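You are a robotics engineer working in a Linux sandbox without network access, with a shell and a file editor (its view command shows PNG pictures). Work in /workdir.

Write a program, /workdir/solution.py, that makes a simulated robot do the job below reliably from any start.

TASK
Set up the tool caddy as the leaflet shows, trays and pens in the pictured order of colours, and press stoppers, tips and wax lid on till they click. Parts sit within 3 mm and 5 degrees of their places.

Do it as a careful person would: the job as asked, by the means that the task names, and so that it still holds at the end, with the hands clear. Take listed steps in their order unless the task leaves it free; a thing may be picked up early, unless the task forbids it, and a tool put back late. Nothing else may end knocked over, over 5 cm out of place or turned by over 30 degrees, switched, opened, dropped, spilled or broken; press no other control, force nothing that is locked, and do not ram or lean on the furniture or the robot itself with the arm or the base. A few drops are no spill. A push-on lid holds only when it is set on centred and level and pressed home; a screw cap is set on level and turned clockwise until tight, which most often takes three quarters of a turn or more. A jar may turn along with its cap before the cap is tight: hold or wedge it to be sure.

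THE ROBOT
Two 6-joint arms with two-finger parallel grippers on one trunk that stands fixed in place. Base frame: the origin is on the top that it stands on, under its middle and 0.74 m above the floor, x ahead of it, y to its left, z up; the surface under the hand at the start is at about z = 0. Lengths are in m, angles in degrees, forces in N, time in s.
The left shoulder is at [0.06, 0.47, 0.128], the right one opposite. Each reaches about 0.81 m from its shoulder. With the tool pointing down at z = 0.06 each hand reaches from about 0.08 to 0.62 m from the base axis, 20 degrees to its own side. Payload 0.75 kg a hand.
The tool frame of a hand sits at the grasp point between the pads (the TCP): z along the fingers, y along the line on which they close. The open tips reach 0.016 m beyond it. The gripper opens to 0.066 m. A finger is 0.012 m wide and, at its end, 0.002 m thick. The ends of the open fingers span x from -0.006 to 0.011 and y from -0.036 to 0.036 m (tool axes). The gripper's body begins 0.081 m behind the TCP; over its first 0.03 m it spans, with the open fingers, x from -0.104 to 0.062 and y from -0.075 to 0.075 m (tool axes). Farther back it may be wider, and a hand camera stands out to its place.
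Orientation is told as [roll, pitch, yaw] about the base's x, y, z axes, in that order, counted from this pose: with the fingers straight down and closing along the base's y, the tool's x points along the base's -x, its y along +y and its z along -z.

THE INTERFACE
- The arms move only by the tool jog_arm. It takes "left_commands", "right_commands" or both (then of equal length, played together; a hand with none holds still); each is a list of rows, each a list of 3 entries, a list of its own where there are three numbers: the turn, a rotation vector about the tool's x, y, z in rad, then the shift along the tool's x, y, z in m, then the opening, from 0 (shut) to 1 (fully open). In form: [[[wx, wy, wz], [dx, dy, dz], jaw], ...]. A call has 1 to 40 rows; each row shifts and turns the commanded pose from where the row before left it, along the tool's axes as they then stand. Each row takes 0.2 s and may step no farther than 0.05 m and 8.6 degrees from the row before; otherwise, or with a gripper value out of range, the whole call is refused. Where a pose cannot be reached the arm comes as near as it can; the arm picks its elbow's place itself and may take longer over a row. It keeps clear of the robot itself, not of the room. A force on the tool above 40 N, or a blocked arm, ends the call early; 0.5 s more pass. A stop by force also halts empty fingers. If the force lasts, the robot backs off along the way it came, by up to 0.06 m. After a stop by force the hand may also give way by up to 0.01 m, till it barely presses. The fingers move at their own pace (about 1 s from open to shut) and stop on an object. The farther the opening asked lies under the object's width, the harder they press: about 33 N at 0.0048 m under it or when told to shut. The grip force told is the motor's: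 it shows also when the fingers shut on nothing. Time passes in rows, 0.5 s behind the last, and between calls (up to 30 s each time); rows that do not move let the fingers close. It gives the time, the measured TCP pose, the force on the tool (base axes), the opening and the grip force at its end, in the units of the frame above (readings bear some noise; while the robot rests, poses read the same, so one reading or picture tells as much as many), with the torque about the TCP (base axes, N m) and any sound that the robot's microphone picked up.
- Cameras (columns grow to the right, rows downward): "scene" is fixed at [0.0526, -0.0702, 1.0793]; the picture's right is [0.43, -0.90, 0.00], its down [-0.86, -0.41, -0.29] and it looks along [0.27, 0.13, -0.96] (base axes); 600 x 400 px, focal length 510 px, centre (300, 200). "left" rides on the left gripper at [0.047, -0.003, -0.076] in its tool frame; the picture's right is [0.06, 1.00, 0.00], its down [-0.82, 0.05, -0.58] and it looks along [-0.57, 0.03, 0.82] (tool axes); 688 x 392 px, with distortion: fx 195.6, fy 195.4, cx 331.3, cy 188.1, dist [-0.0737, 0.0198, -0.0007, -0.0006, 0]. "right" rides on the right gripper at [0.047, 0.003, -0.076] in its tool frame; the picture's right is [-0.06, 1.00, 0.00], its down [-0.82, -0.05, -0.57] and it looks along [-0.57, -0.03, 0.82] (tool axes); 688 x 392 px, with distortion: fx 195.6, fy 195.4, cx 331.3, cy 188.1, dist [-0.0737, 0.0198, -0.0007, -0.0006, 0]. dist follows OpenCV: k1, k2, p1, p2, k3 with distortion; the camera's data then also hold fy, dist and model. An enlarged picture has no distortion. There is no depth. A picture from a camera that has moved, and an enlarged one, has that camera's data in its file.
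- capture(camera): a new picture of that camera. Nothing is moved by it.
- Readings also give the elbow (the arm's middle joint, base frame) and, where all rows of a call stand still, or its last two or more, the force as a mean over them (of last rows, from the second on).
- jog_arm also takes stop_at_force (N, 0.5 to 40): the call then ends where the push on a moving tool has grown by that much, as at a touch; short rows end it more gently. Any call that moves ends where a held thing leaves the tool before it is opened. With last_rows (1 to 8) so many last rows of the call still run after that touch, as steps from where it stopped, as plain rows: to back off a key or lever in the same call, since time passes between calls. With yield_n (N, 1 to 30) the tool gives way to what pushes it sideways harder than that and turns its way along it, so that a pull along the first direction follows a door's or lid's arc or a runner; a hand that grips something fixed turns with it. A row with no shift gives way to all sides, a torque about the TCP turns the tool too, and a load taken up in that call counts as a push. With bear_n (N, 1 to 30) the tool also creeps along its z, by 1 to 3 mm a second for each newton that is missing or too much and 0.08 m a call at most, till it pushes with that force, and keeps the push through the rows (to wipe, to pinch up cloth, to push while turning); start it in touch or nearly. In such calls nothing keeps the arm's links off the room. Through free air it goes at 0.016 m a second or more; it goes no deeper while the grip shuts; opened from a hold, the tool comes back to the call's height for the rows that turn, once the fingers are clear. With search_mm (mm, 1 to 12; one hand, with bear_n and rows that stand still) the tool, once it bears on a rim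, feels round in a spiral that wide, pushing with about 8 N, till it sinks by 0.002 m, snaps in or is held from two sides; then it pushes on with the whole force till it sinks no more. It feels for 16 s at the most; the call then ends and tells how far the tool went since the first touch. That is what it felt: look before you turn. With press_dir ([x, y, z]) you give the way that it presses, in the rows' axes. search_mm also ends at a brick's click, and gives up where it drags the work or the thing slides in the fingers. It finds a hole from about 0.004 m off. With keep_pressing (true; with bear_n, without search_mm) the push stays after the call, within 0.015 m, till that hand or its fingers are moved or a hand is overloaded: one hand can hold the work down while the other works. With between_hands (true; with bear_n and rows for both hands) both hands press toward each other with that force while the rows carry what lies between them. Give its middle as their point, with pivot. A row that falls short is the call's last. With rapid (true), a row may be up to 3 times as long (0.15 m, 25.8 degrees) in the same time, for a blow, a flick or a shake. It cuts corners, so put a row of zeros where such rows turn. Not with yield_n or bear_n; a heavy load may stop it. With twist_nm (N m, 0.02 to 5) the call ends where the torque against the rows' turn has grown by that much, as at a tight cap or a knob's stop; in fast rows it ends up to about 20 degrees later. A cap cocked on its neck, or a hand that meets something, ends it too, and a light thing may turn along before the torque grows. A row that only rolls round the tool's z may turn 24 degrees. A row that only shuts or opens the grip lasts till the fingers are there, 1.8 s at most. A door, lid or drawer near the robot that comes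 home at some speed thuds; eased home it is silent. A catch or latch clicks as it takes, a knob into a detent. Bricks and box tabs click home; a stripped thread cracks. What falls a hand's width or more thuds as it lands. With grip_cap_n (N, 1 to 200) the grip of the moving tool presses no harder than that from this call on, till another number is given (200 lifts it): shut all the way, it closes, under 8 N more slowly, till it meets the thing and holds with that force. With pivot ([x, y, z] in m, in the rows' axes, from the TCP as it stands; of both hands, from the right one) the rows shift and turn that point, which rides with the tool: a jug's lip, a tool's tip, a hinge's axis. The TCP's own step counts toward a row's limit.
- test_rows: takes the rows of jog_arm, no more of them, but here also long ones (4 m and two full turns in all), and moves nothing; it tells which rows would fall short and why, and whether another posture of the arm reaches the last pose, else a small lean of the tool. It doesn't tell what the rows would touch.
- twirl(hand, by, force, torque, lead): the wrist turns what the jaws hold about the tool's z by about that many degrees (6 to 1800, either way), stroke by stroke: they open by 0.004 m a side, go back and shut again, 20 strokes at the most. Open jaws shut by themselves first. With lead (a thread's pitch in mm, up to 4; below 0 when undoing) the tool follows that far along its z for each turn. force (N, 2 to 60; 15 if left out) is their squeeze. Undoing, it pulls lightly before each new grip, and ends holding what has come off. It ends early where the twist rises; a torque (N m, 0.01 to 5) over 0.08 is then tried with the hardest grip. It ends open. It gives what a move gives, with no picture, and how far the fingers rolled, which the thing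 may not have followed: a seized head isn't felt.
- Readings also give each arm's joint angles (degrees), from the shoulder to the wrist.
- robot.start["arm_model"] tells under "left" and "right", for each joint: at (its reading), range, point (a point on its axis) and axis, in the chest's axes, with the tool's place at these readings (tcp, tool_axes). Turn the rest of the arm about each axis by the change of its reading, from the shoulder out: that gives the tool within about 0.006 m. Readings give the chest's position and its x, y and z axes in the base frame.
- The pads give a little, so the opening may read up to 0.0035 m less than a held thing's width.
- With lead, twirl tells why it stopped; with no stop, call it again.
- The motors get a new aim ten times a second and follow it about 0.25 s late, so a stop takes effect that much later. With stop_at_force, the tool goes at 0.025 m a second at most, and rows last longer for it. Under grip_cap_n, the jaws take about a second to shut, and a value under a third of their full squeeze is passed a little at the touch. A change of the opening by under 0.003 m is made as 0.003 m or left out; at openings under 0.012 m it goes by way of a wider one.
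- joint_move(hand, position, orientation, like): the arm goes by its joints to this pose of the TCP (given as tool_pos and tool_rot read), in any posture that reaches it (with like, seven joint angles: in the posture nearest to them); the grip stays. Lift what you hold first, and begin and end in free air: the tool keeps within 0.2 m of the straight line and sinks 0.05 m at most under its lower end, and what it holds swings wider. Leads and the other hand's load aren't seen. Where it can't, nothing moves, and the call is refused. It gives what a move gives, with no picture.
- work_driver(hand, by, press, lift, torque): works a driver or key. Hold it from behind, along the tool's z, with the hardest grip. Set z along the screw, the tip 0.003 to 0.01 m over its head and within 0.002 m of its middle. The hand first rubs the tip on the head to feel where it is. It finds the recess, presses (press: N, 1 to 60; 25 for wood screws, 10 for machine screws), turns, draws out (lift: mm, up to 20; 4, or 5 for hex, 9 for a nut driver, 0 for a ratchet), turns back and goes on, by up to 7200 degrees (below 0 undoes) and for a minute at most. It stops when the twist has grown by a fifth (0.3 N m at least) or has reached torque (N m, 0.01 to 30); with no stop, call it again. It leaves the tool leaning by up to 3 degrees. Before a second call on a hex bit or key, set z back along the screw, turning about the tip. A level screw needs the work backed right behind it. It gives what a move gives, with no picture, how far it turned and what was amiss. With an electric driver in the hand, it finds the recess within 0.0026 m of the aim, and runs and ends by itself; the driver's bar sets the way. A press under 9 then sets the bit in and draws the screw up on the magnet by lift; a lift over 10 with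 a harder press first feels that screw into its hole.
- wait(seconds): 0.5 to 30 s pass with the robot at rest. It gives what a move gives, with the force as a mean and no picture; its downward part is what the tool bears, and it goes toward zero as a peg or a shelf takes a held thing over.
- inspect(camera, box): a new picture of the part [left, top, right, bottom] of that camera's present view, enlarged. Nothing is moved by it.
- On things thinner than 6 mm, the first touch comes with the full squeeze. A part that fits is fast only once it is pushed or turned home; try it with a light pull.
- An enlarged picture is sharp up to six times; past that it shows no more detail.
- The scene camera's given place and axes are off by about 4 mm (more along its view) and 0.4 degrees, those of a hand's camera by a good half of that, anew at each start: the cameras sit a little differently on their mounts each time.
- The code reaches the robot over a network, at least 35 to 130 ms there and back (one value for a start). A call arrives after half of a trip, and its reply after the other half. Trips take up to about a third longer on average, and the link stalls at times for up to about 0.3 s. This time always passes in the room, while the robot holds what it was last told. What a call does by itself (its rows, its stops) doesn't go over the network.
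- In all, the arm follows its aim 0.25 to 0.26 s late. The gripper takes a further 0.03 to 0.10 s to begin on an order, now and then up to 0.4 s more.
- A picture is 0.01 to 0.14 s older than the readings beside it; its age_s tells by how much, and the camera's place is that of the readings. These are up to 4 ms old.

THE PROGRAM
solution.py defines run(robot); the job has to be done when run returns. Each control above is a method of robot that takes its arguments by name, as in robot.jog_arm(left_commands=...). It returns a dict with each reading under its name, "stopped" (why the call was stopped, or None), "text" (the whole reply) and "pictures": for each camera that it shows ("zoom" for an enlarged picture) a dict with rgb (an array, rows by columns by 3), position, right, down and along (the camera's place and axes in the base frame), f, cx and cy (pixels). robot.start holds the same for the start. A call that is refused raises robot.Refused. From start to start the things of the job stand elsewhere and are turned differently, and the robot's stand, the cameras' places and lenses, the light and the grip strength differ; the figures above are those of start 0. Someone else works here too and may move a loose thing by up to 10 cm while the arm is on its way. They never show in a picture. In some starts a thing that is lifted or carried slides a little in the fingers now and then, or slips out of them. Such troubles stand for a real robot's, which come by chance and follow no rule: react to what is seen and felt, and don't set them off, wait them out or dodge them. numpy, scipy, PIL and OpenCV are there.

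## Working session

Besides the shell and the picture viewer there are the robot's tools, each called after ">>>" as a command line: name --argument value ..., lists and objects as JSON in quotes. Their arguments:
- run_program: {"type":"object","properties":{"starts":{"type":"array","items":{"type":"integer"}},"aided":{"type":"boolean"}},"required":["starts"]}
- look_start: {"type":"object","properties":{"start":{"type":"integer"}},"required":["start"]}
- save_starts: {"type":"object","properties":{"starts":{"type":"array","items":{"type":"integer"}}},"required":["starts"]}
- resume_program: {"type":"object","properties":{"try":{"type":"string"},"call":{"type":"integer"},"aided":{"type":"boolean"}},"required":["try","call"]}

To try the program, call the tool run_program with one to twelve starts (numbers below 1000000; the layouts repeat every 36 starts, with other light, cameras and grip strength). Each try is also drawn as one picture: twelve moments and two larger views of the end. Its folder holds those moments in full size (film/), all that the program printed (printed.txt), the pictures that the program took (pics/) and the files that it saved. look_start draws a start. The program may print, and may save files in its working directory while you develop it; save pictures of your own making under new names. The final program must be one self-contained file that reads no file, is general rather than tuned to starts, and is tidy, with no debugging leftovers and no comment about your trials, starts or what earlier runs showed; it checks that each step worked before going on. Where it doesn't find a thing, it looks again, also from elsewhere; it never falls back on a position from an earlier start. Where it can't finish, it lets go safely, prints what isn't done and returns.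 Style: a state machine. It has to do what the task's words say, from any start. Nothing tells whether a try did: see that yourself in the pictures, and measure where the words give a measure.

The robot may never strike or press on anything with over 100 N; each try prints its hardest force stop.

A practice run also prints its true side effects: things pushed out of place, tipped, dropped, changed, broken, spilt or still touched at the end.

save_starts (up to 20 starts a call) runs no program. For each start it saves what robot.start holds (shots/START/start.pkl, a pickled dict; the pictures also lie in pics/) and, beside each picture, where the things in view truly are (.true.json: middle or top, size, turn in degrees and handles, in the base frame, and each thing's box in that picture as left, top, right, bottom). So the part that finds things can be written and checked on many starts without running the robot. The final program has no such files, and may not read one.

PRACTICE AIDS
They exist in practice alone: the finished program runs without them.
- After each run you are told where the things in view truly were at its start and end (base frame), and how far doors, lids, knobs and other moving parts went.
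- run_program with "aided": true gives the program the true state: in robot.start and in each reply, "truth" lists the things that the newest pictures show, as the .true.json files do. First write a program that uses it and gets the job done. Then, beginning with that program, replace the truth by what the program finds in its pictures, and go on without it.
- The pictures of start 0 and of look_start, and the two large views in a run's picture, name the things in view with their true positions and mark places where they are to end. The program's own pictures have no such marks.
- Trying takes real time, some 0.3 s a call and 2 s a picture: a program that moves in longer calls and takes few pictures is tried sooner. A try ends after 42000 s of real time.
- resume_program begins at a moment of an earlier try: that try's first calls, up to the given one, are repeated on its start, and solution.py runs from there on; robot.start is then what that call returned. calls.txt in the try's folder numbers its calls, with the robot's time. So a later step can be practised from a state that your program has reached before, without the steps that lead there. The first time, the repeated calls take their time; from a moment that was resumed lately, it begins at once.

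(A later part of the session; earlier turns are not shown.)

```bash
cd /workdir/src; sed -n 1,420p job.py
```

```text
from look import *

# ------------------------------------------------------------------ the job

MOST_SETBACKS, MOST_TRIES = 8, 3
PUSHES = (5, 10, 15, 20, 25, 29, 33, 37)
OVER_SEAT = 0.025


class Job:
    """The state machine: each state does one step, checks it, and gives the next state."""

    def __init__(self, robot):
        self.arms = [Arm(robot, "left"), Arm(robot, "right")]
        self.world = World(self.arms)
        self.lookout = Lookout(self.world)
        self.views = self.thing = self.grasp = self.target = None
        self.to_seat, self.seat_error = False, np.eye(4)
        self.tries = self.clicks = self.setbacks = self.reviews = 0

    @property
    def arm(self):
        return self.grasp.arm

    # Getting ready

    def start(self):
        for arm in self.arms:
            arm.reset(arm.parking)
        return self.survey

    def survey(self):
        self.views = self.lookout.sweep()
        self.world.caddy = self.lookout.rough_caddies(self.views)[0]
        self.world.middle = self.world.caddy[1, 3]
        return self.calibrate

    def calibrate(self):
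        for arm in self.arms[::-1]:
            self.lookout.calibrate(arm, (0.36, 0.42), 0.29, 4)
        if not self.lookout.calibrated(2):
            raise Setback("the caddy can't be made out")
        self.lookout.find_leaflet(self.views)
        self.world.margin = TRAVEL_MARGIN
        for arm in self.arms:
            self.lookout.calibrate(arm, (0.22, 0.3), 0.12, 4)
        if not self.lookout.calibrated(5):
            raise Setback("the caddy can't be made out")
        self.lookout.find_leaflet(self.views)
        trace("zeros", *[a.zeros / RAD for a in self.arms], "caddy", self.world.caddy[:2, 3] * 1000)
        return self.read_leaflet

    def read_leaflet(self):
        tray_colours, pen_colours = self.lookout.read_orders()
        trays = [Thing(TRAY, colour, seat) for colour, seat in zip(tray_colours, TRAY_SEATS)]
        pens = [Thing(PEN, colour, seat) for colour, seat in zip(pen_colours, PEN_SEATS)]
        pot = Thing(POT, "wax", POT_SEAT)
        self.world.things = (trays + [Thing(STOPPER, "yellow", STOPPER_SEAT, tray) for tray in trays]
                             + [pot, Thing(LID, "red", LID_SEAT, pot)]
                             + pens + [Thing(TIP, "white", TIP_SEAT, pen) for pen in pens])
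        self.lookout.find_parts(self.views)
        caddies = self.lookout.rough_caddies(self.views)
        while self.lookout.sweeps < 3 and any(t.T is None for t in self.world.things):
            views = self.lookout.sweep()
            self.lookout.find_parts(views)
            self.views += views
        self.world.map_clutter(self.views, caddies)
        self.views = None
        return self.choose

    # Taking a part

    def choose(self):
        """Takes the parts in the leaflet's order; one that the pens would wall in is moved aside before them."""
        for thing in self.world.things:
            thing.given_up |= bool(thing.host and thing.host.given_up)
        left = [t for t in self.world.things if t.open]
        self.thing = left[0] if left else None
        if not left:
            self.reviews += 1
            return self.review if self.reviews < 4 else self.finish
        if self.thing.kind is PEN:
            self.thing = next((t for t in left[1:] if t.T is not None and not t.moves and Planner(self.world, t).walled_in()), self.thing)
        return self.locate

    def locate(self):
        return self.plan if self.thing.T is not None and self.lookout.examine(self.thing) else self.search

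    def search(self):
        self.lookout.find_caddy()
        self.lookout.find_parts(self.lookout.sweep())
        raise Setback("it was not where it was thought to be")

    def plan(self):
        planner = Planner(self.world, self.thing)
        self.grasp, self.target, self.to_seat = planner.choose(planner.picks())
        self.thing.tried.append((self.arm, (self.thing.T @ self.grasp.G)[:3, :3]))
        trace("plan", self.arm.name, self.to_seat, self.grasp.width * 1000, (self.thing.T @ self.grasp.G)[2, :3], (self.target @ self.grasp.G)[2, :3])
        return self.pick

    def take(self):
        """Closes the hand on the part."""
        thing, grasp, arm = self.thing, self.grasp, self.arm
        self.world.travel(arm, shifted(thing.T @ grasp.G, grasp.way), grasp.width + grasp.spare)
        fit = self.lookout.lying(arm, thing)
        if fit.score < GOOD_FIT or gap(fit.T, thing.T)[0] > 0.006:
            raise Setback("it has moved")
        roll = offset_of(thing.T, fit.T)[5] * (thing.kind is TIP)
        tool = fit.T @ pose(rz(-roll)) @ grasp.G
        thing.T = fit.T
        arm.move(shifted(tool, 0.012 * unit(grasp.way)))
        arm.settle(tool, FINGER_END, 0.0009)
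        arm.grip(max(0.0, grasp.width - 0.012))
        trace("width", arm.width * 1000, arm.reply[arm.name + "_grip_force"])
        if not self.gripping():
            raise Setback("the fingers didn't close on it")
        self.clicks = arm.clicks
        aside = apply(inv(arm.tool()) @ tool, FINGER_END)[1]
        arm.thing, arm.hold = thing, shifted(inv(arm.tool()) @ thing.T, -aside * Y)
        return tool

    def present_grasp(self):
        return Grasp(self.arm, inv(self.arm.hold), self.grasp.width, measured=True)

    def gripping(self):
        return -0.005 < self.arm.width - self.grasp.width < 0.002

    def pick(self):
        self.arm.move(shifted(self.take(), self.grasp.way))
        self.tries = 0
        if not self.lookout.held(self.arm, doubt=0.001):
            raise Setback("it doesn't sit in the hand as it should")
        return self.carry if self.to_seat else self.set_down

    def set_down(self):
        arm, thing = self.arm, self.thing
        planner = Planner(self.world, thing)
        way = planner.approach(self.grasp, self.target, LET_GO, planner.now)
        self.world.travel(arm, shifted(self.target, HOVER * Z if way is None else way) @ inv(arm.hold))
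        self.lookout.held(arm)
        tool = self.target @ inv(arm.hold)
        arm.settle(shifted(tool, 0.004 * Z), FINGER_END, 0.0015)
        arm.move(tool, free=False)
        self.let_go(HOVER * Z if way is None else way)
        thing.T = thing.kind.resting(thing.kind.levelled(thing.T[:3, :3]), thing.middle)
        thing.moves, thing.tried = thing.moves + 1, []
        if thing.moves > 4:
            raise Setback("moving it doesn't bring it nearer to its place")
        return self.review if self.tries >= MOST_TRIES else self.choose

    def let_go(self, way):
        arm = self.arm
        self.thing.T = arm.tool() @ arm.hold
        arm.grip(self.grasp.width + LET_GO)
        arm.thing = None
        arm.move(shifted(arm.tool(), way))

    # Putting it in its place

    def aim(self):
        """The part's pose in its seat, in the turn that is nearest to the planned one."""
        self.target = self.thing.kind.nearest(self.world.place_of(self.thing) @ self.seat_error, self.target)
        return self.target

    def over_seat(self):
        return shifted(self.aim(), (self.thing.kind.sink + OVER_SEAT) * Z) @ inv(self.arm.hold)

    def carry(self):
        self.seat_error = np.eye(4)
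        self.world.travel(self.arm, self.over_seat())
        return self.align

    def align(self):
        """Measures the hold and the seat from just above it."""
        arm, thing, world, lookout = self.arm, self.thing, self.world, self.lookout
        if not lookout.held(arm):
            raise Setback("it doesn't sit in the hand as it should")
        if gap(arm.tool(), self.over_seat())[1] > 6 * RAD or not Planner(world, thing).enters(self.present_grasp(), self.aim()):
            return self.replan
        seen = lookout.caddy_in(arm.look(apply(world.caddy, CADDY.corners)), 0.003)
        view = arm.look(apply(self.aim(), level(circle(0.045, count=8), thing.kind.sink)))
        if not lookout.caddy_in(view, 0.001) and not seen:
            before = world.caddy
            lookout.find_caddy()
            self.tries += 1
            if gap(before, world.caddy)[0] > 0.003 or self.tries < 2:
                return self.replan
            raise Setback("its seat can't be seen")
        if thing.host:
            self.seat_error = inv(world.place_of(thing)) @ lookout.host_in(view, thing.host) @ thing.seat
        return self.insert

    def miss(self):
        """Where the held part's foot is against its seat, in the seat's axes."""
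        miss = offset_of(self.target, self.arm.tool() @ self.arm.hold)
        trace("miss", miss[:3] * 1000, miss[3:] / RAD, "force", self.arm.force)
        return miss

    def insert(self):
        arm, kind = self.arm, self.thing.kind
        self.target = shifted(self.aim(), 0.0008 * (self.tries > 1) * unit(np.r_[self.world.random.normal(size=2), 0]))
        first, *rest = [T @ inv(arm.hold) for T in entry(kind, self.target, inv(arm.hold))]
        arm.move(shifted(first, 0.004 * Z))
        arm.settle(first, arm.hold[:3, 3], kind.slack)
        for tool in rest:
            arm.move(tool, step=0.003, free=False)
            trace_call(self.miss())
        return self.press

    def push(self, force):
        """Pushes the held part on along its seat's axis; gives how far it still has to go."""
        axis = self.target[:3, 2]
        self.arm.bear(shifted(self.target, (self.miss()[2] - 0.0015) * axis) @ inv(self.arm.hold),
                      self.arm.hold[:3, 3], -force * axis)
        return self.miss()[2]

    def press(self):
        arm, thing, kind = self.arm, self.thing, self.thing.kind
        left = self.miss()[2]
        for force in PUSHES if kind.clicks else (4,):
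            if arm.clicks > self.clicks or np.linalg.norm(arm.force) > 33:
                break
            left = self.push(force)
            if force >= 10 and not -0.0025 < left < kind.sink - 0.001:
                break
        thing.clicked = arm.clicks > self.clicks
        arm.ease()
        if thing.clicked if kind.clicks else left < (0.006 if kind is PEN else 0.003):
            self.let_go((kind.sink + 0.03) * Z)
            return self.check
        self.lookout.held(arm)
        arm.move(shifted(self.target, max(left, self.miss()[2]) * Z) @ inv(arm.hold), self.over_seat())
        self.tries += 2 if left < kind.sink / 3 else 1
        if self.tries > MOST_TRIES:
            raise Setback("it doesn't go home")
        return self.align

    def check(self):
        """Looks at a part that was let go in its seat."""
        thing, kind, world = self.thing, self.thing.kind, self.world
        if thing.clicked:
            thing.T = world.place_of(thing) @ pose(rz(heading((inv(world.place_of(thing)) @ thing.T)[:3, 0])))
        fit = self.lookout.in_place(thing)
        seat = world.place_of(thing)
        miss = offset_of(kind.nearest(seat, fit.T), fit.T)
        thing.T, thing.seated = fit.T, False
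        if fit.score < (FAIR_FIT if thing.clicked else GOOD_FIT):
            thing.clicked = False
            raise Setback("it is not in its seat")
        if not thing.clicked and (miss[2] > (0.008 if kind is PEN else 0.0035) or np.linalg.norm(miss[3:5]) > 5 * RAD):
            thing.setbacks += 1
            return self.plan if thing.setbacks < MOST_SETBACKS else self.recover
        thing.seated = True
        aside = np.clip((inv(seat) @ fit.T)[:2, 3], -0.0005, 0.0005)
        thing.T = seat @ pose(rz(miss[5] if kind is TIP else 0), np.r_[aside, 0])
        return self.turn if kind is TIP and abs(miss[5]) > 2.5 * RAD and thing.turns < 3 else self.choose

    def turn(self):
        """Takes a seated tip again and turns it, with its pen, till its blade lies as the leaflet shows."""
        thing = self.thing
        thing.turns += 1
        picks = [g for _, g in Planner(self.world, thing).picks() if abs(g.G[2, 1]) < 0.5]
        if not picks:
            raise Setback("no grasp turns it")
        self.grasp, before = picks[0], thing.T
        self.take()
        turn = heading(thing.kind.nearest(self.world.place_of(thing), before)[:3, 0]) - heading(before[:3, 0])
        self.arm.move(self.arm.tool() @ self.arm.hold @ pose(rz(wrap(turn))) @ inv(self.arm.hold), rows=5, free=False)
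        self.let_go(self.grasp.way)
        return self.check

    def review(self):
        """Looks over the whole caddy; what isn't in its place is done again."""
        for thing in self.lookout.doubtful():
            if self.lookout.in_place(thing).score < FAIR_FIT:
                thing.seated = thing.clicked = False
        return self.choose if any(t.open for t in self.world.things) else self.finish

    # After a setback

    def replan(self):
        """Finds a new way for the part that the hand holds: to its seat, or after many tries to the table."""
        arm, thing = self.arm, self.thing
        may_seat = self.lookout.held(arm) and self.tries < MOST_TRIES and thing.open
        thing.T = arm.tool() @ arm.hold
        self.grasp, self.target, self.to_seat = Planner(self.world, thing).choose([(0.0, self.present_grasp())], may_seat)
        return self.carry if self.to_seat else self.set_down

    def recover(self):
        """Frees the arms, and goes on with what the hand holds or by looking again."""
        thing, world = self.thing, self.world
        for arm in self.arms:
            if arm.thing and (thing.seated or thing.kind.clicks and arm.clicks > self.clicks):
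                return self.release
            if arm.thing and not self.gripping():
                thing.T = thing.kind.resting(thing.kind.rests[0][0], apply(arm.tool(), FINGER_END))
                arm.thing = None
            if not arm.thing and arm.width < 0.05 and arm.astray | (arm.reply[arm.name + "_grip_force"] > 5):
                arm.aim = arm.q.copy() if arm.astray else arm.aim
                arm.grip(arm.width + 0.012)
                arm.astray = True
            if arm.astray:
                arm.regain()
        if thing is None:
            return self.finish if self.setbacks > 3 else self.review if world.things else self.start
        self.tries += 1
        thing.given_up = thing.setbacks >= MOST_SETBACKS and not thing.seated
        return self.replan if self.grasp and self.arm.thing else self.check if thing.seated else self.choose

    def release(self):
        """Lets go of a part that has clicked home, though the move was cut short."""
        arm = self.arm
        if arm.astray:
            arm.aim, arm.push, arm.astray = arm.q.copy(), 0.0, False
            arm.move(self.aim() @ inv(arm.hold), step=0.003)
        self.thing.clicked = True
        self.let_go((self.thing.kind.sink + 0.03) * Z)
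        arm.reset(arm.q)
        return self.check

    def setback(self, why):
        """Counts a setback against the part in hand, or against the job as a whole."""
        counted = self.thing or self
        counted.setbacks += 1
        print(f"{self.thing.name if self.thing else 'job'}: {why}")
        if counted.setbacks < MOST_SETBACKS + 3:
            return self.recover
        return self.abandon if counted.setbacks < MOST_SETBACKS + 6 and self.thing else None

    def abandon(self):
        """Gives the part up: lowers it on what is under it, and lets go."""
        self.thing.given_up = True
        for arm in self.arms:
            if arm.astray:
                arm.regain()
            if arm.thing:
                arm.move(self.world.lowest(arm), free=False)
                self.let_go(HOVER * Z)
        return self.choose

    def finish(self):
        self.thing = None
        for arm in self.arms:
            self.world.park(arm)
        return None

    def report(self):
        left = [t.name for t in self.world.things if not t.seated]
        print("Nothing is done." if not self.world.things else "Not done: " + ", ".join(left) if left else "The caddy is set up.")


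def run(robot):
    job = Job(robot)
    state = job.start
    while state:
        try:
            state = state()
        except (Setback, robot.Refused) as why:
            state = job.setback(why)
    job.report()
```

```bash
cd /workdir/src; cat world.py; cat look.py
```

```text
from sight import *

# ------------------------------------------------------ the room and routes

FIRST_MARGIN, TRAVEL_MARGIN = 0.045, 0.018
CLUTTER_HEIGHT, NEAREST_WALL = 0.12, 0.65
MAP_LOW, MAP_HIGH, MAP_CELL = np.array([-0.1, -0.85]), np.array([0.85, 0.95]), 0.004


def block(T, low, high):
    """An obstacle: the pose of a box's middle and half its size."""
    return T @ pose(None, np.add(low, high) / 2), np.subtract(high, low) / 2


def block_corners(box):
    return apply(box[0], box_points(-box[1], box[1], 10.0))


def beam(a, b, radius):
    along = unit(b - a)
    side = unit(np.cross(along, [0.01, 0.02, 1]))
    return block(pose(np.c_[along, side, np.cross(along, side)], a), [-radius] * 3,
                 [np.linalg.norm(b - a) + radius, radius, radius])


def distances(P, boxes):
    """The distance from each point to the nearest box; inside one, it is below zero."""
    frames, halves = np.array([b[0] for b in boxes]), np.array([b[1] for b in boxes])
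    beyond = np.abs((P - frames[:, None, :3, 3]) @ frames[:, :3, :3]) - halves[:, None]
    return (np.linalg.norm(np.maximum(beyond, 0), axis=2) + np.minimum(beyond.max(2), 0)).min(0)


HAND_BODY = np.vstack([box_points(low, high, 0.02) for low, high in HAND_BOXES])


def hand_points(opening):
    """Points over the hand in its own frame, and the room that each one needs."""
    heights = np.array([15.3, 9, 2, -8, -20, -32, -45, -62]) * MM
    fingers = np.stack([finger_corners(opening, side, heights).reshape(2, -1, 3) for side in (-1, 1)], 1)
    fingers = np.vstack([(fingers[0] + s * (fingers[1] - fingers[0])).reshape(-1, 3) for s in (0, 1 / 3, 2 / 3, 1)])
    return np.vstack([fingers, HAND_BODY]), np.r_[0.0008 + 0.07 * (0.0153 - fingers[:, 2]), np.full(len(HAND_BODY), 0.008)]


class World:
    """What is known of the table, and routes for the arms that keep clear of it."""

    def __init__(self, arms):
        self.arms, self.things = arms, []
        self.caddy = self.leaflet = self.clutter = None
        self.middle, self.wall = 0.0, NEAREST_WALL
        self.pen_rest = {}
        self.margin = FIRST_MARGIN
        self.random = np.random.default_rng(0)
        self.hands, self.open_hand = {}, hand_points(FULL_OPENING)[0][::3]

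    def other(self, arm):
        return self.arms[arm is self.arms[0]]

    def fixtures(self):
        boxes = [block(pose(rz(turn * RAD)), [-0.051, -0.021, 0], [0.051, 0.021, 0.033]) for turn in (0, 45, 90, 135)]
        boxes += [block(np.eye(4), [-0.034, -0.034, 0], [0.034, 0.034, 0.095]),
                  block(np.eye(4), [-0.022, -0.022, 0], [0.022, 0.022, 1.2])]
        for arm in self.arms:
            foot = arm.chain.shoulder * [1, 1, 0]
            boxes += [block(pose(rz(turn * RAD), foot), [-0.1, -0.042, 0], [0.1, 0.042, 0.015]) for turn in (0, 45, 90, 135)]
            boxes.append(block(pose(None, foot), [-0.06, -0.06, 0], [0.06, 0.06, 0.17]))
        if self.leaflet is not None:
            boxes.append(block(self.leaflet, [-0.216, -0.006, -0.17], [0.216, 0.303, 0.006]))
        return boxes

    def surroundings(self):
        """The wall, and the room that other kits' leaflets take on either side."""
        sheets = [pose(SHEET_LEAN, [self.wall - before, self.middle + side, 0]) for before, side in ((0.23, -0.9), (0.38, 0.97))]
        return ([block(np.eye(4), [self.wall - 0.005, -2, 0], [self.wall + 0.5, 2, 2])]
                + [block(T, [-0.3, -0.006, -0.17], [0.3, 0.303, 0.03]) for T in sheets])

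    def in_area(self, point):
        """Whether a point lies in this job's part of the table."""
        return -0.05 < point[0] < self.wall and abs(point[1] - self.middle) < 0.63

    def arm_blocks(self, arm, q):
        """The boxes round an arm in a posture."""
        _, points, tool = arm.chain.frames(q)
        return ([beam(points[1], points[2], 0.05), beam(points[2], points[3], 0.045),
                 block(tool, [-0.03, -0.06, -0.08], [0.03, 0.06, 0.016])] + [block(tool, *b) for b in HAND_BOXES])

    def caddy_blocks(self):
        if self.caddy is None:
            return []
        return [block(self.caddy, [-0.132, -0.083, 0], [0.132, 0.083, 0.018]),
                block(self.caddy, [-0.132, 0.03, 0], [0.054, 0.083, 0.034])]

    def obstacles(self, arm, skip=()):
        """The boxes that an arm has to keep clear of once the other one is parked."""
        boxes = self.fixtures() + self.surroundings() + self.caddy_blocks() + sum(self.pen_rest.values(), [])
        boxes += self.arm_blocks(self.other(arm), self.other(arm).parking)
        return boxes + [t.block(t.T) for t in self.things if t.T is not None and t not in skip and t is not arm.thing]

    def free(self, P, boxes):
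        """The distance from each point to the table, the boxes and whatever else stands about."""
        low, high = P.min(0) - 0.1, P.max(0) + 0.1
        spans = [(T[:3, 3], np.abs(T[:3, :3]) @ half) for T, half in boxes]
        near = [b for b, (middle, span) in zip(boxes, spans) if (middle + span > low).all() and (middle - span < high).all()]
        room = np.minimum(P[:, 2], distances(P, near) if near else 0.1)
        if self.clutter is None:
            return room
        beside = sample(self.clutter, (P[:, :2] - MAP_LOW) / MAP_CELL)
        return np.minimum(room, np.hypot(beside, np.maximum(P[:, 2] - CLUTTER_HEIGHT, 0)))

    def room(self, arm, q, boxes, opening, load=None):
        """How much more room than it needs the arm has at q; load is the points of what it holds."""
        key = round(opening, 3)
        if key not in self.hands:
            self.hands[key] = hand_points(key)
        P, need = self.hands[key]
        _, joints, T = arm.chain.frames(q + arm.zeros)
        forearm = apply(arm.stand, joints[3] + np.linspace(0, 0.8, 8)[:, None] * (joints[2] - joints[3]))
        if load is not None:
            P, need = np.vstack([P, load]), np.r_[need, np.full(len(load), 0.002)]
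        P, need = np.vstack([apply(arm.stand @ T, P), forearm]), np.r_[need, np.full(len(forearm), 0.05)]
        return float(min((self.free(P, boxes) - need).min(), self.barred(apply(T, self.open_hand))))

    def barred(self, P):
        """How far these points of a hand stay outside the domes that the robot keeps clear round its feet and mast."""
        domes = np.array([[*arm.chain.shoulder[:2], 0.08, 0.121] for arm in self.arms] + [[0, 0, 0.1, 0.06]])
        d = P - domes[:, None, :3]
        d[..., 2] = np.maximum(d[..., 2], 0)
        return (np.linalg.norm(d, axis=2).min(1) - domes[:, 3]).min()

    def route(self, arm, goal, opening, boxes):
        """Joint readings that take the arm to the goal with room to spare, or None."""
        load = apply(arm.hold, arm.thing.kind.skin) if arm.thing else None
        room = lambda q: self.room(arm, q, boxes, opening, load)

        def way_out(q):
            T, best = arm.tool(q), (room(q), [q])
            for way in (Z, unit(Z - T[:3, 2]), -T[:3, 2], unit(Z + unit((arm.chain.shoulder - T[:3, 3]) * [1, 1, 0]))):
                path, least = [q], min(room(q), 0) - 0.002
                while best[0] < self.margin and len(path) < 16:
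                    step = arm.solve(shifted(T, way * 0.012 * len(path)), 0)
                    if step is None or np.abs(step - path[-1]).max() > 0.4 or room(step) < least:
                        break
                    path = path + [step]
                    best = max(best, (room(step) - 0.0002 * len(path), path), key=lambda b: b[0])
            return best

        (first, up), (last, down) = way_out(arm.q), way_out(goal)
        margin = min(self.margin, first, last) - 0.003

        def clear(a, b):
            count = int(np.abs(b - a) @ [0.6, 0.6, 0.45, 0.2, 0.25, 0.12] / 0.025) + 2
            return all(room(a + (b - a) * k / count) >= margin for k in self.random.permutation(np.arange(1, count)))

        a, b = up[-1], down[-1]
        for vias in self.detours(arm, a, b):
            stops = [a] + vias + [b]
            if all(room(q) >= margin for q in vias) and all(clear(p, q) for p, q in zip(stops, stops[1:])):
                corners = [q for via in vias for q in (via, via)]
                return up[1:] + [a] * (len(up) > 1) + corners + [b] * (len(down) > 1) + down[::-1]
        return None

    def reach(self, arm, goal, opening=None):
        """Takes an arm to a posture, after the other one has been parked; tells whether there was a way."""
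        path = None if goal is None else self.route(arm, goal, max(arm.width, opening or 0), self.obstacles(arm))
        if path is not None:
            self.park(self.other(arm))
            arm.follow(path + [goal], opening)
        return path is not None

    def travel(self, arm, tool, opening=None):
        """Takes an arm to a pose of its tool."""
        if not self.reach(arm, arm.solve(tool, 0), opening):
            trace("no way", arm.name, arm.q / RAD, tool[:3, 3] * 1000, arm.solve(tool, 0) is not None)
            raise Setback("there is no free way")

    def lowest(self, arm):
        """The tool's pose straight below its present one at which the part in the hand is about to touch."""
        boxes, load, tool = self.obstacles(arm), apply(arm.hold, arm.thing.kind.skin), arm.tool()
        while (q := arm.solve(shifted(tool, -0.002 * Z), 0)) is not None and self.room(arm, q, boxes, arm.width, load) > -0.002:
            tool = shifted(tool, -0.002 * Z)
        return tool

    def park(self, arm):
        if np.abs(arm.q - arm.parking).max() > 5 * RAD:
            other = self.other(arm)
            path = self.route(arm, arm.parking, arm.width, self.obstacles(arm) + self.arm_blocks(other, other.q))
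            if path is None:
                raise Setback(f"the {arm.name} arm can't get clear")
            arm.follow(path + [arm.parking])

    def detours(self, arm, a, b):
        """Lists of stops between two postures, the shortest first."""
        yield []
        raised = lambda q, by: arm.solve(shifted(arm.tool(q), by))
        options = []
        for height in (0.03, 0.06, 0.1, 0.15, 0.22):
            for back in (0, 0.07, 0.14):
                by = np.array([-back, 0, height])
                options += [[raised(a + (b - a) * s, by)] for s in (0.5, 0.25, 0.75)]
                options += [[raised(a, by)], [raised(b, by)], [raised(a, by), raised(b, by)]]
        for _ in range(150):
            stops = a + (b - a) * np.sort(self.random.random((2, 1)), 0) + self.random.normal([0, -0.3, 0, 0, 0, 0], 0.35, (2, 6))
            options.append([arm.solve(arm.tool(q)) for q in stops])
        length = lambda vias: np.linalg.norm(np.diff([a] + vias + [b], axis=0) * [3, 3, 3, 1, 1, 1], axis=1).sum()
        hubs = [arm.parking] + [arm.solve(pose(TOOL_DOWN, [0.3, arm.chain.shoulder[1] * s, 0.3])) for s in (0.6, 0.2)]
        for hub in (hub for hub in hubs if hub is not None):
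            options += [[hub], [np.r_[hub[:3], a[3:]], np.r_[hub[:3], b[3:]]]]
        yield from sorted((vias for vias in options if all(q is not None for q in vias)), key=length)

    def in_sight(self, eye, points, boxes):
        """Whether no box stands between the eye and the points."""
        lines = points + np.linspace(0.012, 0.4, 50)[:, None, None] * (eye - points) / np.linalg.norm(eye - points, axis=1, keepdims=True)
        lines = lines[np.linalg.norm(lines - points, axis=2) < np.linalg.norm(eye - points, axis=1)]
        return distances(lines, boxes).min() > 0.001

    def vantages(self, arm, target, distance, tilts, skip=(), lowest=0.0):
        """Postures from which the camera sees a target, with the direction from the target to the camera."""
        boxes, found = self.obstacles(arm), []
        screens = self.obstacles(arm, skip)
        for tilt in tilts:
            for bearing in range(0, 360, 30) if tilt else [0]:
                way = rz(bearing * RAD) @ ry(tilt * RAD) @ Z
                eye = target + distance * way
                if self.in_sight(eye, target[None], screens):
                    poses = [arm.aimed(eye, target, rz(roll * RAD) @ X) for roll in range(10, 360, 30)]
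                    found += [(arm.solve(T), way) for T in poses if T[2, 3] > lowest]
        found = [(q, way) for q, way in found if q is not None]
        return found, lambda q: self.room(arm, q, boxes, FULL_OPENING) > self.margin + 0.003

    def screen(self, view, skip=(), caddy=True):
        """The pixels of a view that the robot, the leaflet, the caddy and the known parts cover."""
        boxes = self.fixtures() + (self.caddy_blocks() if caddy else [])
        boxes += self.arm_blocks(self.other(view.arm), self.other(view.arm).parking)
        _, joints, _ = view.arm.chain.frames(view.q)
        bodies = [block_corners(b) for b in boxes + [beam(joints[1], joints[2], 0.045)]]
        bodies += [apply(t.T, t.kind.hull) for t in self.things if t.T is not None and t not in skip]
        return cover(view, bodies, 2) | finger_mask(view)

    def put(self, thing, T):
        """Notes where a part lies, and the piece of the rest under a pen that lies on it."""
        thing.T = T
        if thing.kind is PEN and abs(T[2, 2]) < 0.1 and abs(T[2, 3] - PEN_REST_FLOOR - 0.007) < 0.003:
            foot = pose(rz(heading(T[:3, 2])), T[:3, 3] * [1, 1, 0])
            self.pen_rest[thing] = [block(foot, [x0, -0.03, 0], [x1, 0.03, z]) for x0, x1, z in PEN_REST]

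    def put_caddy(self, T):
        """Notes where the caddy stands, with what is seated on it."""
        for thing in self.things:
            if thing.seated:
                thing.T = T @ inv(self.caddy) @ thing.T
        self.caddy = T

    def place_of(self, thing):
        """The pose that a part is to have."""
        host = thing.host
        return (self.caddy if not host else host.T if host.seated else self.place_of(host)) @ thing.seat

    def bodies(self, skip=()):
        """The shapes and poses of the caddy and what is seated on it."""
        return [(CADDY.shape, self.caddy)] + [(t.kind.shape, t.T) for t in self.things if t.seated and t not in skip]

    def assembly(self):
        """The same in the caddy's own frame."""
        return [(shape, inv(self.caddy) @ T) for shape, T in self.bodies()]

    def map_clutter(self, views, caddies):
        """Notes where coloured things stand that aren't the job's; the caddy may have had any of these poses."""
        shape = tuple(((MAP_HIGH - MAP_LOW) / MAP_CELL).astype(int)[::-1])
        own = [block_corners(b) for b in sum(self.pen_rest.values(), [])] + [apply(T, CADDY.corners) for T in caddies]
        masks = [cv2.dilate(self.screen(v) | cover(v, own), np.ones((19, 19), np.uint8)) for v in views]
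        image, seen = flatten(views, pose(None, np.r_[MAP_LOW, 0]), shape, MAP_CELL, masks)
        _, saturation, value = hsv(image)
        there = (seen & (saturation > 0.33) & (value > 0.2)).astype(np.uint8)
        there = cv2.morphologyEx(there, cv2.MORPH_OPEN, np.ones((3, 3), np.uint8))
        self.clutter = cv2.distanceTransform(1 - there, cv2.DIST_L2, 5) * MAP_CELL
< truncated lines 276-286 >
... keeps the world up to date."""

    def __init__(self, world):
        self.world, self.arms = world, world.arms
        self.calibration = Calibration(self.arms)
        self.sweeps, self.refuted = 0, []

    def sweep(self):
        """Pictures of the whole table from high above; each sweep stands a little elsewhere."""
        views, lanes = [], LANES[self.sweeps % len(LANES)]
        self.sweeps += 1
        for arm, y in zip(self.arms, np.add(lanes, self.world.middle)):
            for eye, target in SWEEP:
                q = arm.solve(arm.aimed([eye, y, 0.39], [target, y, 0], X))
                if self.world.reach(arm, q, None if arm.thing else FULL_OPENING):
                    views += [arm.zoom([left, 0, left + 260, 148]) for left in (20, 214, 408)]
            if arm.grey is None:
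                arm.grey = table_grey([v for v in views if v.arm is arm])
        return views

    def watch(self, target, distance, tilts, skip=(), facing=None, used=None, arms=None):
        """Takes a camera to where it sees the target, and gives that arm.

        It prefers a short way, a view against facing, and one unlike those in used, to which it is added.
        """
        options = []
        for arm in arms or [a for a in self.arms if a.thing] or self.arms:
            found, roomy = self.world.vantages(arm, target, distance, tilts, skip, 0.07)
            for q, way in found:
                cost = np.abs(q - arm.q) @ [0.4, 0.3, 0.3, 0.1, 0.1, 0.06] + 0.3 * strain(arm, arm.tool(q))
                cost += sum(max(0, way @ other - 0.9) * 20 for other in used or ())
                options.append((cost if facing is None else cost - 4 * way @ facing, arm, q, way, roomy))
        for _, arm, q, way, roomy in sorted(options, key=lambda o: o[0]):
            if roomy(q) and self.world.reach(arm, q):
                if used is not None:
                    used.append(way)
                return arm
        raise Setback("no camera can get a view there")

    # The caddy

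    def rough_caddies(self, views):
        """Where each arm's views of a sweep show the caddy, the surest first."""
        found = [caddy_guesses([v for v in views if v.arm is arm], (0.05, -0.5), (0.65, 0.6), 1)[0] for arm in self.arms]
        found = [T for score, T in sorted(found, key=lambda f: -f[0]) if score > 0.45]
        if not found:
            raise Setback("the caddy is not in sight")
        return found

    def calibrate(self, arm, distances, lowest, count):
        """Looks at the caddy from postures that differ as much as they can, and learns the arm's errors."""
        world, calibration = self.world, self.calibration
        options = []
        for distance in distances:
            found, roomy = world.vantages(arm, apply(world.caddy, [0, 0, 0.04]), distance, (0, 15, 30, 45), (), lowest)
            options += [q for q, _ in found]
        known = [q for a, q, *_ in calibration.sightings if a is arm]
        chosen = []
        while options and len(chosen) < count:
            apart = np.linalg.norm((np.array(options)[:, None] - (known + chosen or [arm.q])) * [2, 2, 1, 1, 1, 0.5], axis=2).min(1)
            q = options.pop(int(np.argmax(apart)))
            if roomy(q):
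                chosen.append(q)
        for q in sorted(chosen, key=lambda q: q[5] * (1 if arm.q[5] < 0 else -1)):
            if not world.reach(arm, q):
                continue
            view = arm.look(apply(world.caddy, CADDY.corners * [1.25, 1.35, 1]))
            mask = cover(view, [block_corners(b) for b in world.fixtures()[-1:]]) | finger_mask(view)
            fit = fit_caddy(view, CADDY.group, world.caddy, 0.02, mask) if calibration.places else Fit(world.caddy)
            if fit.score < 0.8:
                fit = max(fit, seek_caddy(view, CADDY.group, world.caddy, mask), key=lambda f: f.score)
            trace_fit("calibrate", view, fit, world.caddy)
            if fit.score > 0.75:
                if not calibration.places or calibration.moved(view, fit):
                    calibration.begin(fit.T)
                calibration.add(view, fit)
                world.caddy = calibration.caddy

    def calibrated(self, least):
        return all(sum(s[0] is arm for s in self.calibration.sightings) >= least for arm in self.arms)

    def caddy_in(self, view, doubt, others=()):
        """Takes the caddy's pose from a close view, as the arm's present posture has it; tells whether it is there."""
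        world = self.world
        level_pose = Calibration.standing(world.caddy)
        prior = spread([doubt, doubt, 0.0008], [0.25, 0.25, doubt * 500])
        fit = fit_pose([view], world.assembly(), level_pose, prior, doubt + 0.002, view.held + list(others), [finger_mask(view)])
        trace_fit("caddy", view, fit, world.caddy)
        if fit.score > GOOD_FIT:
            world.put_caddy(fit.T)
        return fit.score > GOOD_FIT

    def find_caddy(self):
        """Looks for the caddy round where it last stood."""
        world, used = self.world, []
        for distance in (0.34, 0.4, 0.28):
            arm = self.watch(apply(world.caddy, [0, 0, 0.04]), distance, (0, 15, 30), world.things, used=used)
            view = arm.look(world.caddy[:3, 3] + level(circle(0.24, count=8), 0))
            mask = finger_mask(view) | cover(view, [apply(T, shape.vertices) for shape, T in view.held], 4)
            fit = fit_caddy(view, world.assembly(), world.caddy, 0.012, mask)
            if fit.score < 0.8:
                fit = max(fit, seek_caddy(view, world.assembly(), world.caddy, mask), key=lambda f: f.score)
            trace_fit("find caddy", view, fit, world.caddy)
            if fit.score > GOOD_FIT:
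                world.put_caddy(Calibration.standing(fit.T))
                return
        raise Setback("the caddy is not in sight")

    # The leaflet

    def find_leaflet(self, views):
        """Finds the leaflet, and the wall behind it, in the views of a sweep."""
        world = self.world
        for view in views:
            view.pose = view.arm.camera(view.q)
        T, score = find_leaflet([v for v in views if v.pose[0, 3] > 0.3])
        trace("leaflet", score, T[:3, 3] * 1000)
        if score < 0.4:
            raise Setback("the leaflet is not in sight")
        world.leaflet = T
        behind = apply(T, SHEET[1] * Y)[0]
        world.wall = find_wall(views, [world.screen(v) for v in views], behind, world.middle) or behind + 0.03

    def read_orders(self):
        """The colours of the trays and of the pens as the leaflet shows them, from left to right."""
        leaflet, used = self.world.leaflet, []
        row = apply(leaflet, on_sheet([(40, 200), (385, 200), (385, 297), (40, 297)]))
        best = {TRAY: (None, 0.0), PEN: (None, 0.0)}
        for _ in range(5):
            arm = self.watch(row.mean(0), 0.3, (15, 30, 45, 60), facing=leaflet[:3, 2], used=used)
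            view = arm.look(row)
            for kind, drawn in ((TRAY, TRAYS_DRAWN), (PEN, PENS_DRAWN)):
                best[kind] = max(best[kind], read_order(view, leaflet, kind, drawn), key=lambda o: o[1])
            trace("orders", view.number, *best.values())
            if all(sure > 0.8 for _, sure in best.values()):
                break
        if any(sure < 0.2 for _, sure in best.values()):
            raise Setback("the leaflet's colours can't be read")
        return best[TRAY][0], best[PEN][0]

    # The parts

    def find_parts(self, views):
        """Notes where the views of a sweep show the parts whose places aren't known."""
        world = self.world
        missing = [t for t in world.things if t.T is None]
        for kind, colour in sorted(dict.fromkeys((t.kind, t.colour) for t in missing), key=lambda k: k[1] == "white"):
            masks = [world.screen(v) for v in views]
            for rests in (kind.rests[:1], kind.rests):
                things = [t for t in missing if (t.kind, t.colour) == (kind, colour) and t.T is None]
                fits = [f for v, mask in zip(views, masks) if things for f in sightings(v, kind, colour, mask, rests)]
                for fit in fits:
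                    fit.middle = apply(fit.T, kind.middle)
                    fit.merit -= 0.2 * sum(k is kind and np.linalg.norm(fit.middle - m) < 0.02 for k, m in self.refuted)
                for fit in sorted(fits, key=lambda f: -f.merit):
                    taken = any(t.kind is kind and t.T is not None and np.linalg.norm(fit.middle - t.middle) < 0.02 for t in world.things)
                    if things and fit.merit > GOOD_MERIT and world.in_area(fit.middle) and not taken:
                        trace("found", kind.name, colour, fit.merit, fit.middle * 1000)
                        world.put(things.pop(0), fit.T)

    def examine(self, thing):
        """Takes close looks at a loose part till its pose is plain; if it has gone, wider ones round its place."""
        world, kind = self.world, thing.kind
        size, misses, used = np.linalg.norm(kind.half), 0, []
        for _ in range(6):
            distance, within = (0.3, 0.16) if misses else (0.15 + size, 0.02)
            middle = thing.middle
            arm = self.watch(middle + 0.012 * Z, distance, (0, 15, 30), [thing], used=used)
            view = arm.look(middle + level(circle(size + within, count=8), 0))
            mask = world.screen(view, [thing])
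            fits = sightings(view, kind, thing.colour, mask, kind.rests, middle, within)
            stayed = judged(view, kind, fit_resting(view, kind, thing.T, 0.003, mask), 0.7, mask)
            fit = max(fits + [stayed] * (stayed.score > 0.75), key=lambda f: f.merit, default=None)
            trace("examine", thing.name, view.number, *[f"{f.merit:.2f}/{f.lead:.2f}" for f in fits + [stayed]])
            if fit and fit.merit > GOOD_MERIT:
                trace_fit("examine " + thing.name, view, fit, thing.T)
                same_way_up = abs(fit.T[2, 2] - thing.T[2, 2]) < 0.5
                world.put(thing, fit.T)
                if not misses and same_way_up and fit.lead > 0.04 and fit.score > (0.8, 0.72)[len(used) > 2]:
                    return True
                misses = 0
            else:
                misses += 1
                if misses > 2:
                    break
        self.refuted.append((kind, thing.middle))
        thing.T = None
        return False

    def lying(self, arm, thing):
        """Fits a part that lies under the open hand."""
        view = arm.look(thing.corners(0.008))
        fit = fit_resting(view, thing.kind, thing.T, 0.003, finger_mask(view), self.world.bodies([thing]), 0.0008)
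        trace_fit("lying " + thing.name, view, fit, thing.T)
        return fit

    def held(self, arm, doubt=0.0003):
        """Measures the hold on a part, which is known to within doubt unless it has slid; tells whether it was seen."""
        kind = arm.thing.kind
        view = arm.look(apply(arm.tool() @ arm.hold, kind.corners + 0.004 * np.sign(kind.corners - kind.middle)))
        tool, pads = arm.tool(view.q), inv(arm.hold) @ pose(None, FINGER_END)
        fingers = [(finger_shapes(view.opening + 0.003), tool)]

        def fit_from(turned, shift, turn, slide=0.0):
            guess = tool @ arm.hold @ pads @ pose(ry(turned * RAD)) @ inv(pads)
            prior = spread([shift, min(shift, 0.001), shift], [min(turn, 2), turn, min(turn, 2)], pads)
            return fit_pose([view], kind.group, guess, freed(prior, 4 * turn * (kind is TIP)),
                            min(0.003, 0.001 + shift), fingers, slide=slide)

        fit = fit_from(0, doubt, 1500 * doubt)
        trace_fit("held " + arm.thing.name, view, fit, tool @ arm.hold)
        for enough, turns, slides in ((0.85, (0, -12, 12, -25, 25), (0, 0.008)), (GOOD_FIT, range(-70, 71, 10), (0.006, 0.016))):
            if fit.score < enough:
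                best = max((fit_from(turned, 0.004, 6, slide) for turned in turns for slide in slides), key=lambda f: f.score)
                if best.score > fit.score + 0.12:
                    fit = best
                    trace_fit("slid " + arm.thing.name, view, best, tool @ arm.hold)
        if fit.score > FAIR_FIT:
            arm.hold = inv(tool) @ fit.T
        return fit.score > FAIR_FIT

    def host_in(self, view, host):
        """The pose of the part that a held part goes on; as it was last seen, where the held one hides it."""
        prior = spread([0.0006, 0.0006, 0.00002], [1.5, 1.5, 0.1] if host.kind is PEN else 0.6)
        fit = fit_pose([view], host.kind.group, host.T, prior, 0.003, self.world.bodies([host]) + view.held, [finger_mask(view)])
        trace_fit("host " + host.name, view, fit, host.T)
        if sum(map(len, fit.traces)) < 30:
            return host.T
        if fit.score < FAIR_FIT:
            raise Setback(f"the {host.name} isn't as it should be")
        return fit.T

    def seated_in(self, view, thing):
        """Fits a part at its place on the caddy."""
        aside = 0.002 if thing.kind is TIP else 0.001
        prior = freed(spread([aside, aside, 0.002], 2.5), 10 * (thing.kind is TIP))
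        fits = [fit_pose([view], thing.kind.group, thing.T @ pose(rz(turn * RAD)), prior, 0.003, self.world.bodies([thing]), [finger_mask(view)])
                for turn in ((0, -15, 15) if thing.kind is TIP else (0,))]
        fit = max(fits, key=lambda f: f.score)
        trace_fit("seated " + thing.name, view, fit, thing.kind.nearest(self.world.place_of(thing), fit.T))
        return fit

    def in_place(self, thing):
        """The best fit of a part at its place, from up to three sides."""
        best, used = Fit(thing.T), []
        while len(used) < 3 and best.score < 0.8:
            arm = self.watch(thing.middle + 0.02 * Z, 0.16, (30, 45) if thing.kind is TIP else (45, 60), [thing], used=used)
            view = arm.look(thing.corners(0.025))
            before = self.world.caddy
            self.caddy_in(view, 0.002, [] if thing.seated else [(thing.kind.shape, thing.T)])
            change = self.world.caddy @ inv(before)
            best.T, thing.T = change @ best.T, thing.T if thing.seated else change @ thing.T
            best = max(best, self.seated_in(view, thing), key=lambda f: f.score)
        return best

    def doubtful(self):
        """The seated parts that two views of the whole caddy don't bear out."""
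        world, used = self.world, []
        left = [t for t in world.things if t.seated]
        for _ in range(2):
            arm = self.watch(apply(world.caddy, [0, 0, 0.06]), 0.28, (30, 45), world.things, facing=-world.caddy[:3, 1], used=used)
            view = arm.look(np.vstack([apply(world.caddy, CADDY.corners)] + [t.corners() for t in left]))
            if not self.caddy_in(view, 0.003):
                self.find_caddy()
                continue
            fits = [(t, self.seated_in(view, t)) for t in left]
            left = [t for t, fit in fits if fit.score < 0.7 or gap(fit.T, t.T)[0] > 0.003]
            if not left:
                break
        return left
```

```bash
cd /workdir; ./tr.sh 32:26 "zzzz" | tail -80; cat tr.sh; cat devrun.py
```

```text
[594 t=944 cpu=88] locate tip orange pen
 examine tip orange pen 175 1.67/0.22 1.81/0.22 1.84/0.21
 fit 175_examine-tip-orange-pen 0.84 [0.3 0.2 0.3][0.6 0.3 -0.5]
[596 t=946 cpu=89] plan 
 plan left True 14.00 [0.3 0.0 -1.0] [0.3 0.0 -1.0]
[596 t=946 cpu=90] pick 
 fit 176_lying-tip-orange-pen 0.80 [-0.1 -0.7 0.8][-0.5 -0.7 1.7]
 settle [-0.5 0.7 -1.8]
 settle [-0.7 1.2 -1.9]
 settle [-0.5 -0.2 1.7]
 width 13.00 33.50
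 fit 177_held-tip-orange-pen 0.80 [-0.1 0.1 -0.7][0.5 0.6 -1.6]
[606 t=964 cpu=91] carry 
[607 t=972 cpu=91] align 
 fit 178_held-tip-orange-pen 0.83 [0.0 0.0 0.0][-0.0 -0.2 0.1]
 fit 179_caddy 0.84 [0.3 0.2 -0.2][0.1 -0.2 0.0]
 fit 180_caddy 0.83 [0.0 -0.1 -0.2][-0.1 0.0 0.0]
 fit 180_host-orange-pen 0.85 [0.8 -0.0 -0.0][0.2 0.3 0.0]
[610 t=972 cpu=91] insert tip orange pen
 settle [0.4 0.6 -1.7]
 settle [-0.4 0.1 0.4]
 miss [0.4 1.1 6.9] [0.3 -0.0 -0.1] force [8.3 -12.5 5.5]
 miss [-0.4 0.2 6.9] [0.3 -0.4 0.1] force [6.2 -12.8 6.2]
[615 t=979 cpu=92] press 
 miss [-0.4 0.2 6.9] [0.3 -0.4 0.1] force [6.2 -12.8 6.2]
 miss [0.4 -0.6 6.1] [-0.1 0.1 -0.2] force [-5.7 10.8 1.9]
 miss [-0.3 -0.5 5.2] [-0.0 -0.1 0.0] force [6.1 -10.7 10.3]
 >> heard: snap
 miss [-0.4 -0.8 -0.1] [-0.1 0.2 -0.2] force [2.8 -5.7 17.5]
[621 t=987 cpu=92] check tip orange pen
 fit 181_caddy 0.85 [0.1 -0.2 0.3][0.2 -0.2 0.1]
 fit 181_seated-tip-orange-pen 0.86 [0.4 0.5 0.1][0.7 -0.5 -0.4]
[623 t=992 cpu=92] choose 
[623 t=992 cpu=92] locate tip teal pen
 examine tip teal pen 182 1.93/0.08 2.07/0.09 1.34/0.06 1.50/0.06 1.90/0.09
 fit 182_examine-tip-teal-pen 0.90 [0.6 -0.7 0.8][-2.7 -1.9 2.9]
[626 t=999 cpu=93] plan 
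    SETBACK tip teal pen no grasp takes it to its place at choose:205 < plan:96 call 626
[626 t=999 cpu=94] recover 
[626 t=999 cpu=94] choose 
[626 t=999 cpu=94] locate tip teal pen
 examine tip teal pen 183 1.89/0.08 1.68/0.09 1.26/0.02 1.06/0.01 1.89/0.08
 fit 183_examine-tip-teal-pen 0.89 [-0.0 -0.1 0.2][-0.0 0.0 -0.0]
[628 t=1002 cpu=95] plan 
    SETBACK tip teal pen no grasp takes it to its place at choose:205 < plan:96 call 628
[628 t=1002 cpu=96] recover 
[628 t=1002 cpu=96] choose 
[628 t=1002 cpu=96] locate tip teal pen
 examine tip teal pen 184 1.92/0.09 1.98/0.09 1.27/0.02 1.01/0.00 1.36/0.01 1.89/0.09
 fit 184_examine-tip-teal-pen 0.90 [-0.1 0.2 0.1][0.0 -0.2 -0.1]
[630 t=1005 cpu=97] plan 
    SETBACK tip teal pen no grasp takes it to its place at choose:205 < plan:96 call 630
[630 t=1005 cpu=97] recover 
[630 t=1005 cpu=97] choose 
[630 t=1005 cpu=97] locate tip teal pen
 examine tip teal pen 185 1.88/0.11 1.98/0.10 1.33/0.02 1.80/0.10 1.90/0.09
 fit 185_examine-tip-teal-pen 0.90 [0.1 -0.2 0.0][-0.2 -0.1 -0.0]
[632 t=1008 cpu=99] plan 
    SETBACK tip teal pen no grasp takes it to its place at choose:205 < plan:96 call 632
[632 t=1008 cpu=99] recover 
[632 t=1008 cpu=99] choose 
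[632 t=1008 cpu=99] locate tip teal pen
 examine tip teal pen 186 1.54/0.02 2.06/0.09 1.30/0.04 1.42/0.02 1.90/0.08
 fit 186_examine-tip-teal-pen 0.90 [0.1 0.0 -0.2][0.1 0.1 -0.0]
[634 t=1012 cpu=100] plan 
    SETBACK tip teal pen no grasp takes it to its place at choose:205 < plan:96 call 634
[634 t=1012 cpu=101] recover 
[634 t=1012 cpu=101] choose 
[634 t=1012 cpu=101] locate tip teal pen
 examine tip teal pen 187 1.55/0.04 1.97/0.09 1.30/0.02 1.80/0.08 1.90/0.09
 fit 187_examine-tip-teal-pen 0.90 [0.1 -0.0 0.0][-0.0 0.1 -0.0]
[636 t=1014 cpu=102] plan 
    SETBACK tip teal pen no grasp takes it to its place at choose:205 < plan:96 call 636
[636 t=1014 cpu=103] recover 
[636 t=1014 cpu=103] choose 
[636 t=1014 cpu=103] locate tip teal pen
 examine tip teal pen 188 1.89/0.09 1.55/0.04 1.27/0.03 1.04/0.00 1.95/0.09 1.90/0.09
 fit 188_examine-tip-teal-pen 0.89 [-0.2 -0.1 0.1][0.0 -0.0 0.0]
[638 t=1017 cpu=104] plan 
    SETBACK tip teal pen no grasp takes it to its place at choose:205 < plan:96 call 638
#!/bin/bash
# tr.sh RUN[:start] [grep -v pattern]
r=${1%%:*}; s=${1#*:}; [ "$s" = "$1" ] && s='*'
cat /workdir/runs/$(printf %03d $r)_start$s/trace.txt | sed 's/-of-the-/-/; s/ of the / /; s/^    \. / /' | uniq | grep -vE "${2:-^\$}" | cut -c1-${3:-140}
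"""dev harness: traces, checkpoints and resuming"""
import sys,os,pickle,glob,time,traceback,json
sys.path.insert(0,'/workdir/src')
import cv2; cv2.setNumThreads(1)
import tracing, job as J, parts
from job import *
np.set_printoptions(precision=2,suppress=True,linewidth=200)
class Proxy:
    def __init__(s,robot): s.r=robot; s.Refused=robot.Refused; s.start=robot.start; s.n=0; s.t=robot.start.get('t',0); s.last=robot.start
    def __getattr__(s,name):
        f=getattr(s.r,name)
        def call(**k):
            s.n+=1; r=f(**k)
            if 't' in r and 'left_tool_pos' in r: s.t=r['t']; s.last=r; s.moved=s.n
            if r.get('truth'): tracing.ON['truth']=r['truth']
            return r
        return call
NAMED={k:v for k,v in vars(parts).items() if isinstance(v,Kind)}
class Out(pickle.Pickler):
    def persistent_id(s,o):
        if isinstance(o,Proxy): return 'robot'
        if isinstance(o,Kind): return [k for k,v in NAMED.items() if v is o][0]
class In(pickle.Unpickler):
    robot=None
    def persistent_load(s,i): return s.robot if i=='robot' else NAMED[i]
def save(job,state,p):
    os.makedirs('states',exist_ok=True)
    for v in job.views or []: v.cache={}
    job.world.hands={}
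    for a in job.arms: a.reply={k:v for k,v in a.reply.items() if k!='pictures'}
    Out(open(f'states/{p.n:04d}_{state.__name__}.pkl','wb')).dump((job,state.__name__,p.n,tracing.ON['n']))
def load(path,robot=None):
    u=In(open(path,'rb')); u.robot=robot; return u.load()
def run(robot):
    tracing.ON['print']=True; p=Proxy(robot); t0=time.time(); conf=json.load(open('/workdir/conf.json'))
    if conf.get('resume') and robot.start.get('t',1)>0:
        job,name,p.n,tracing.ON['n']=load(conf['resume'],p); state=getattr(job,conf.get('state') or name)
        if conf.get('exec'): exec(conf['exec'])
    else: job=Job(p); state=job.start
    while state:
        save(job,state,p)
        tracing.log(f'[{p.n} t={p.t:.0f} cpu={time.process_time():.0f}] {state.__name__} {job.thing.name if job.thing and state.__name__ in ("locate","insert","check") else ""}')
        if conf.get('stop') and eval(conf['stop']): break
        try: state=state()
        except Exception as why:
            tracing.log('    SETBACK',job.thing and job.thing.name,why,'at',' < '.join(f'{f.name}:{f.lineno}' for f in traceback.extract_tb(why.__traceback__)[:0:-1]),f'call {p.n}')
            Out(open(f'states/{p.n:04d}_setback.pk','wb')).dump((job,'setback',p.n,tracing.ON['n']))
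            if not isinstance(why,(Setback,robot.Refused)): tracing.log(traceback.format_exc()); break
            state=job.setback(why)
            if conf.get('halt') and eval(conf['halt']): break
    job.report()
```

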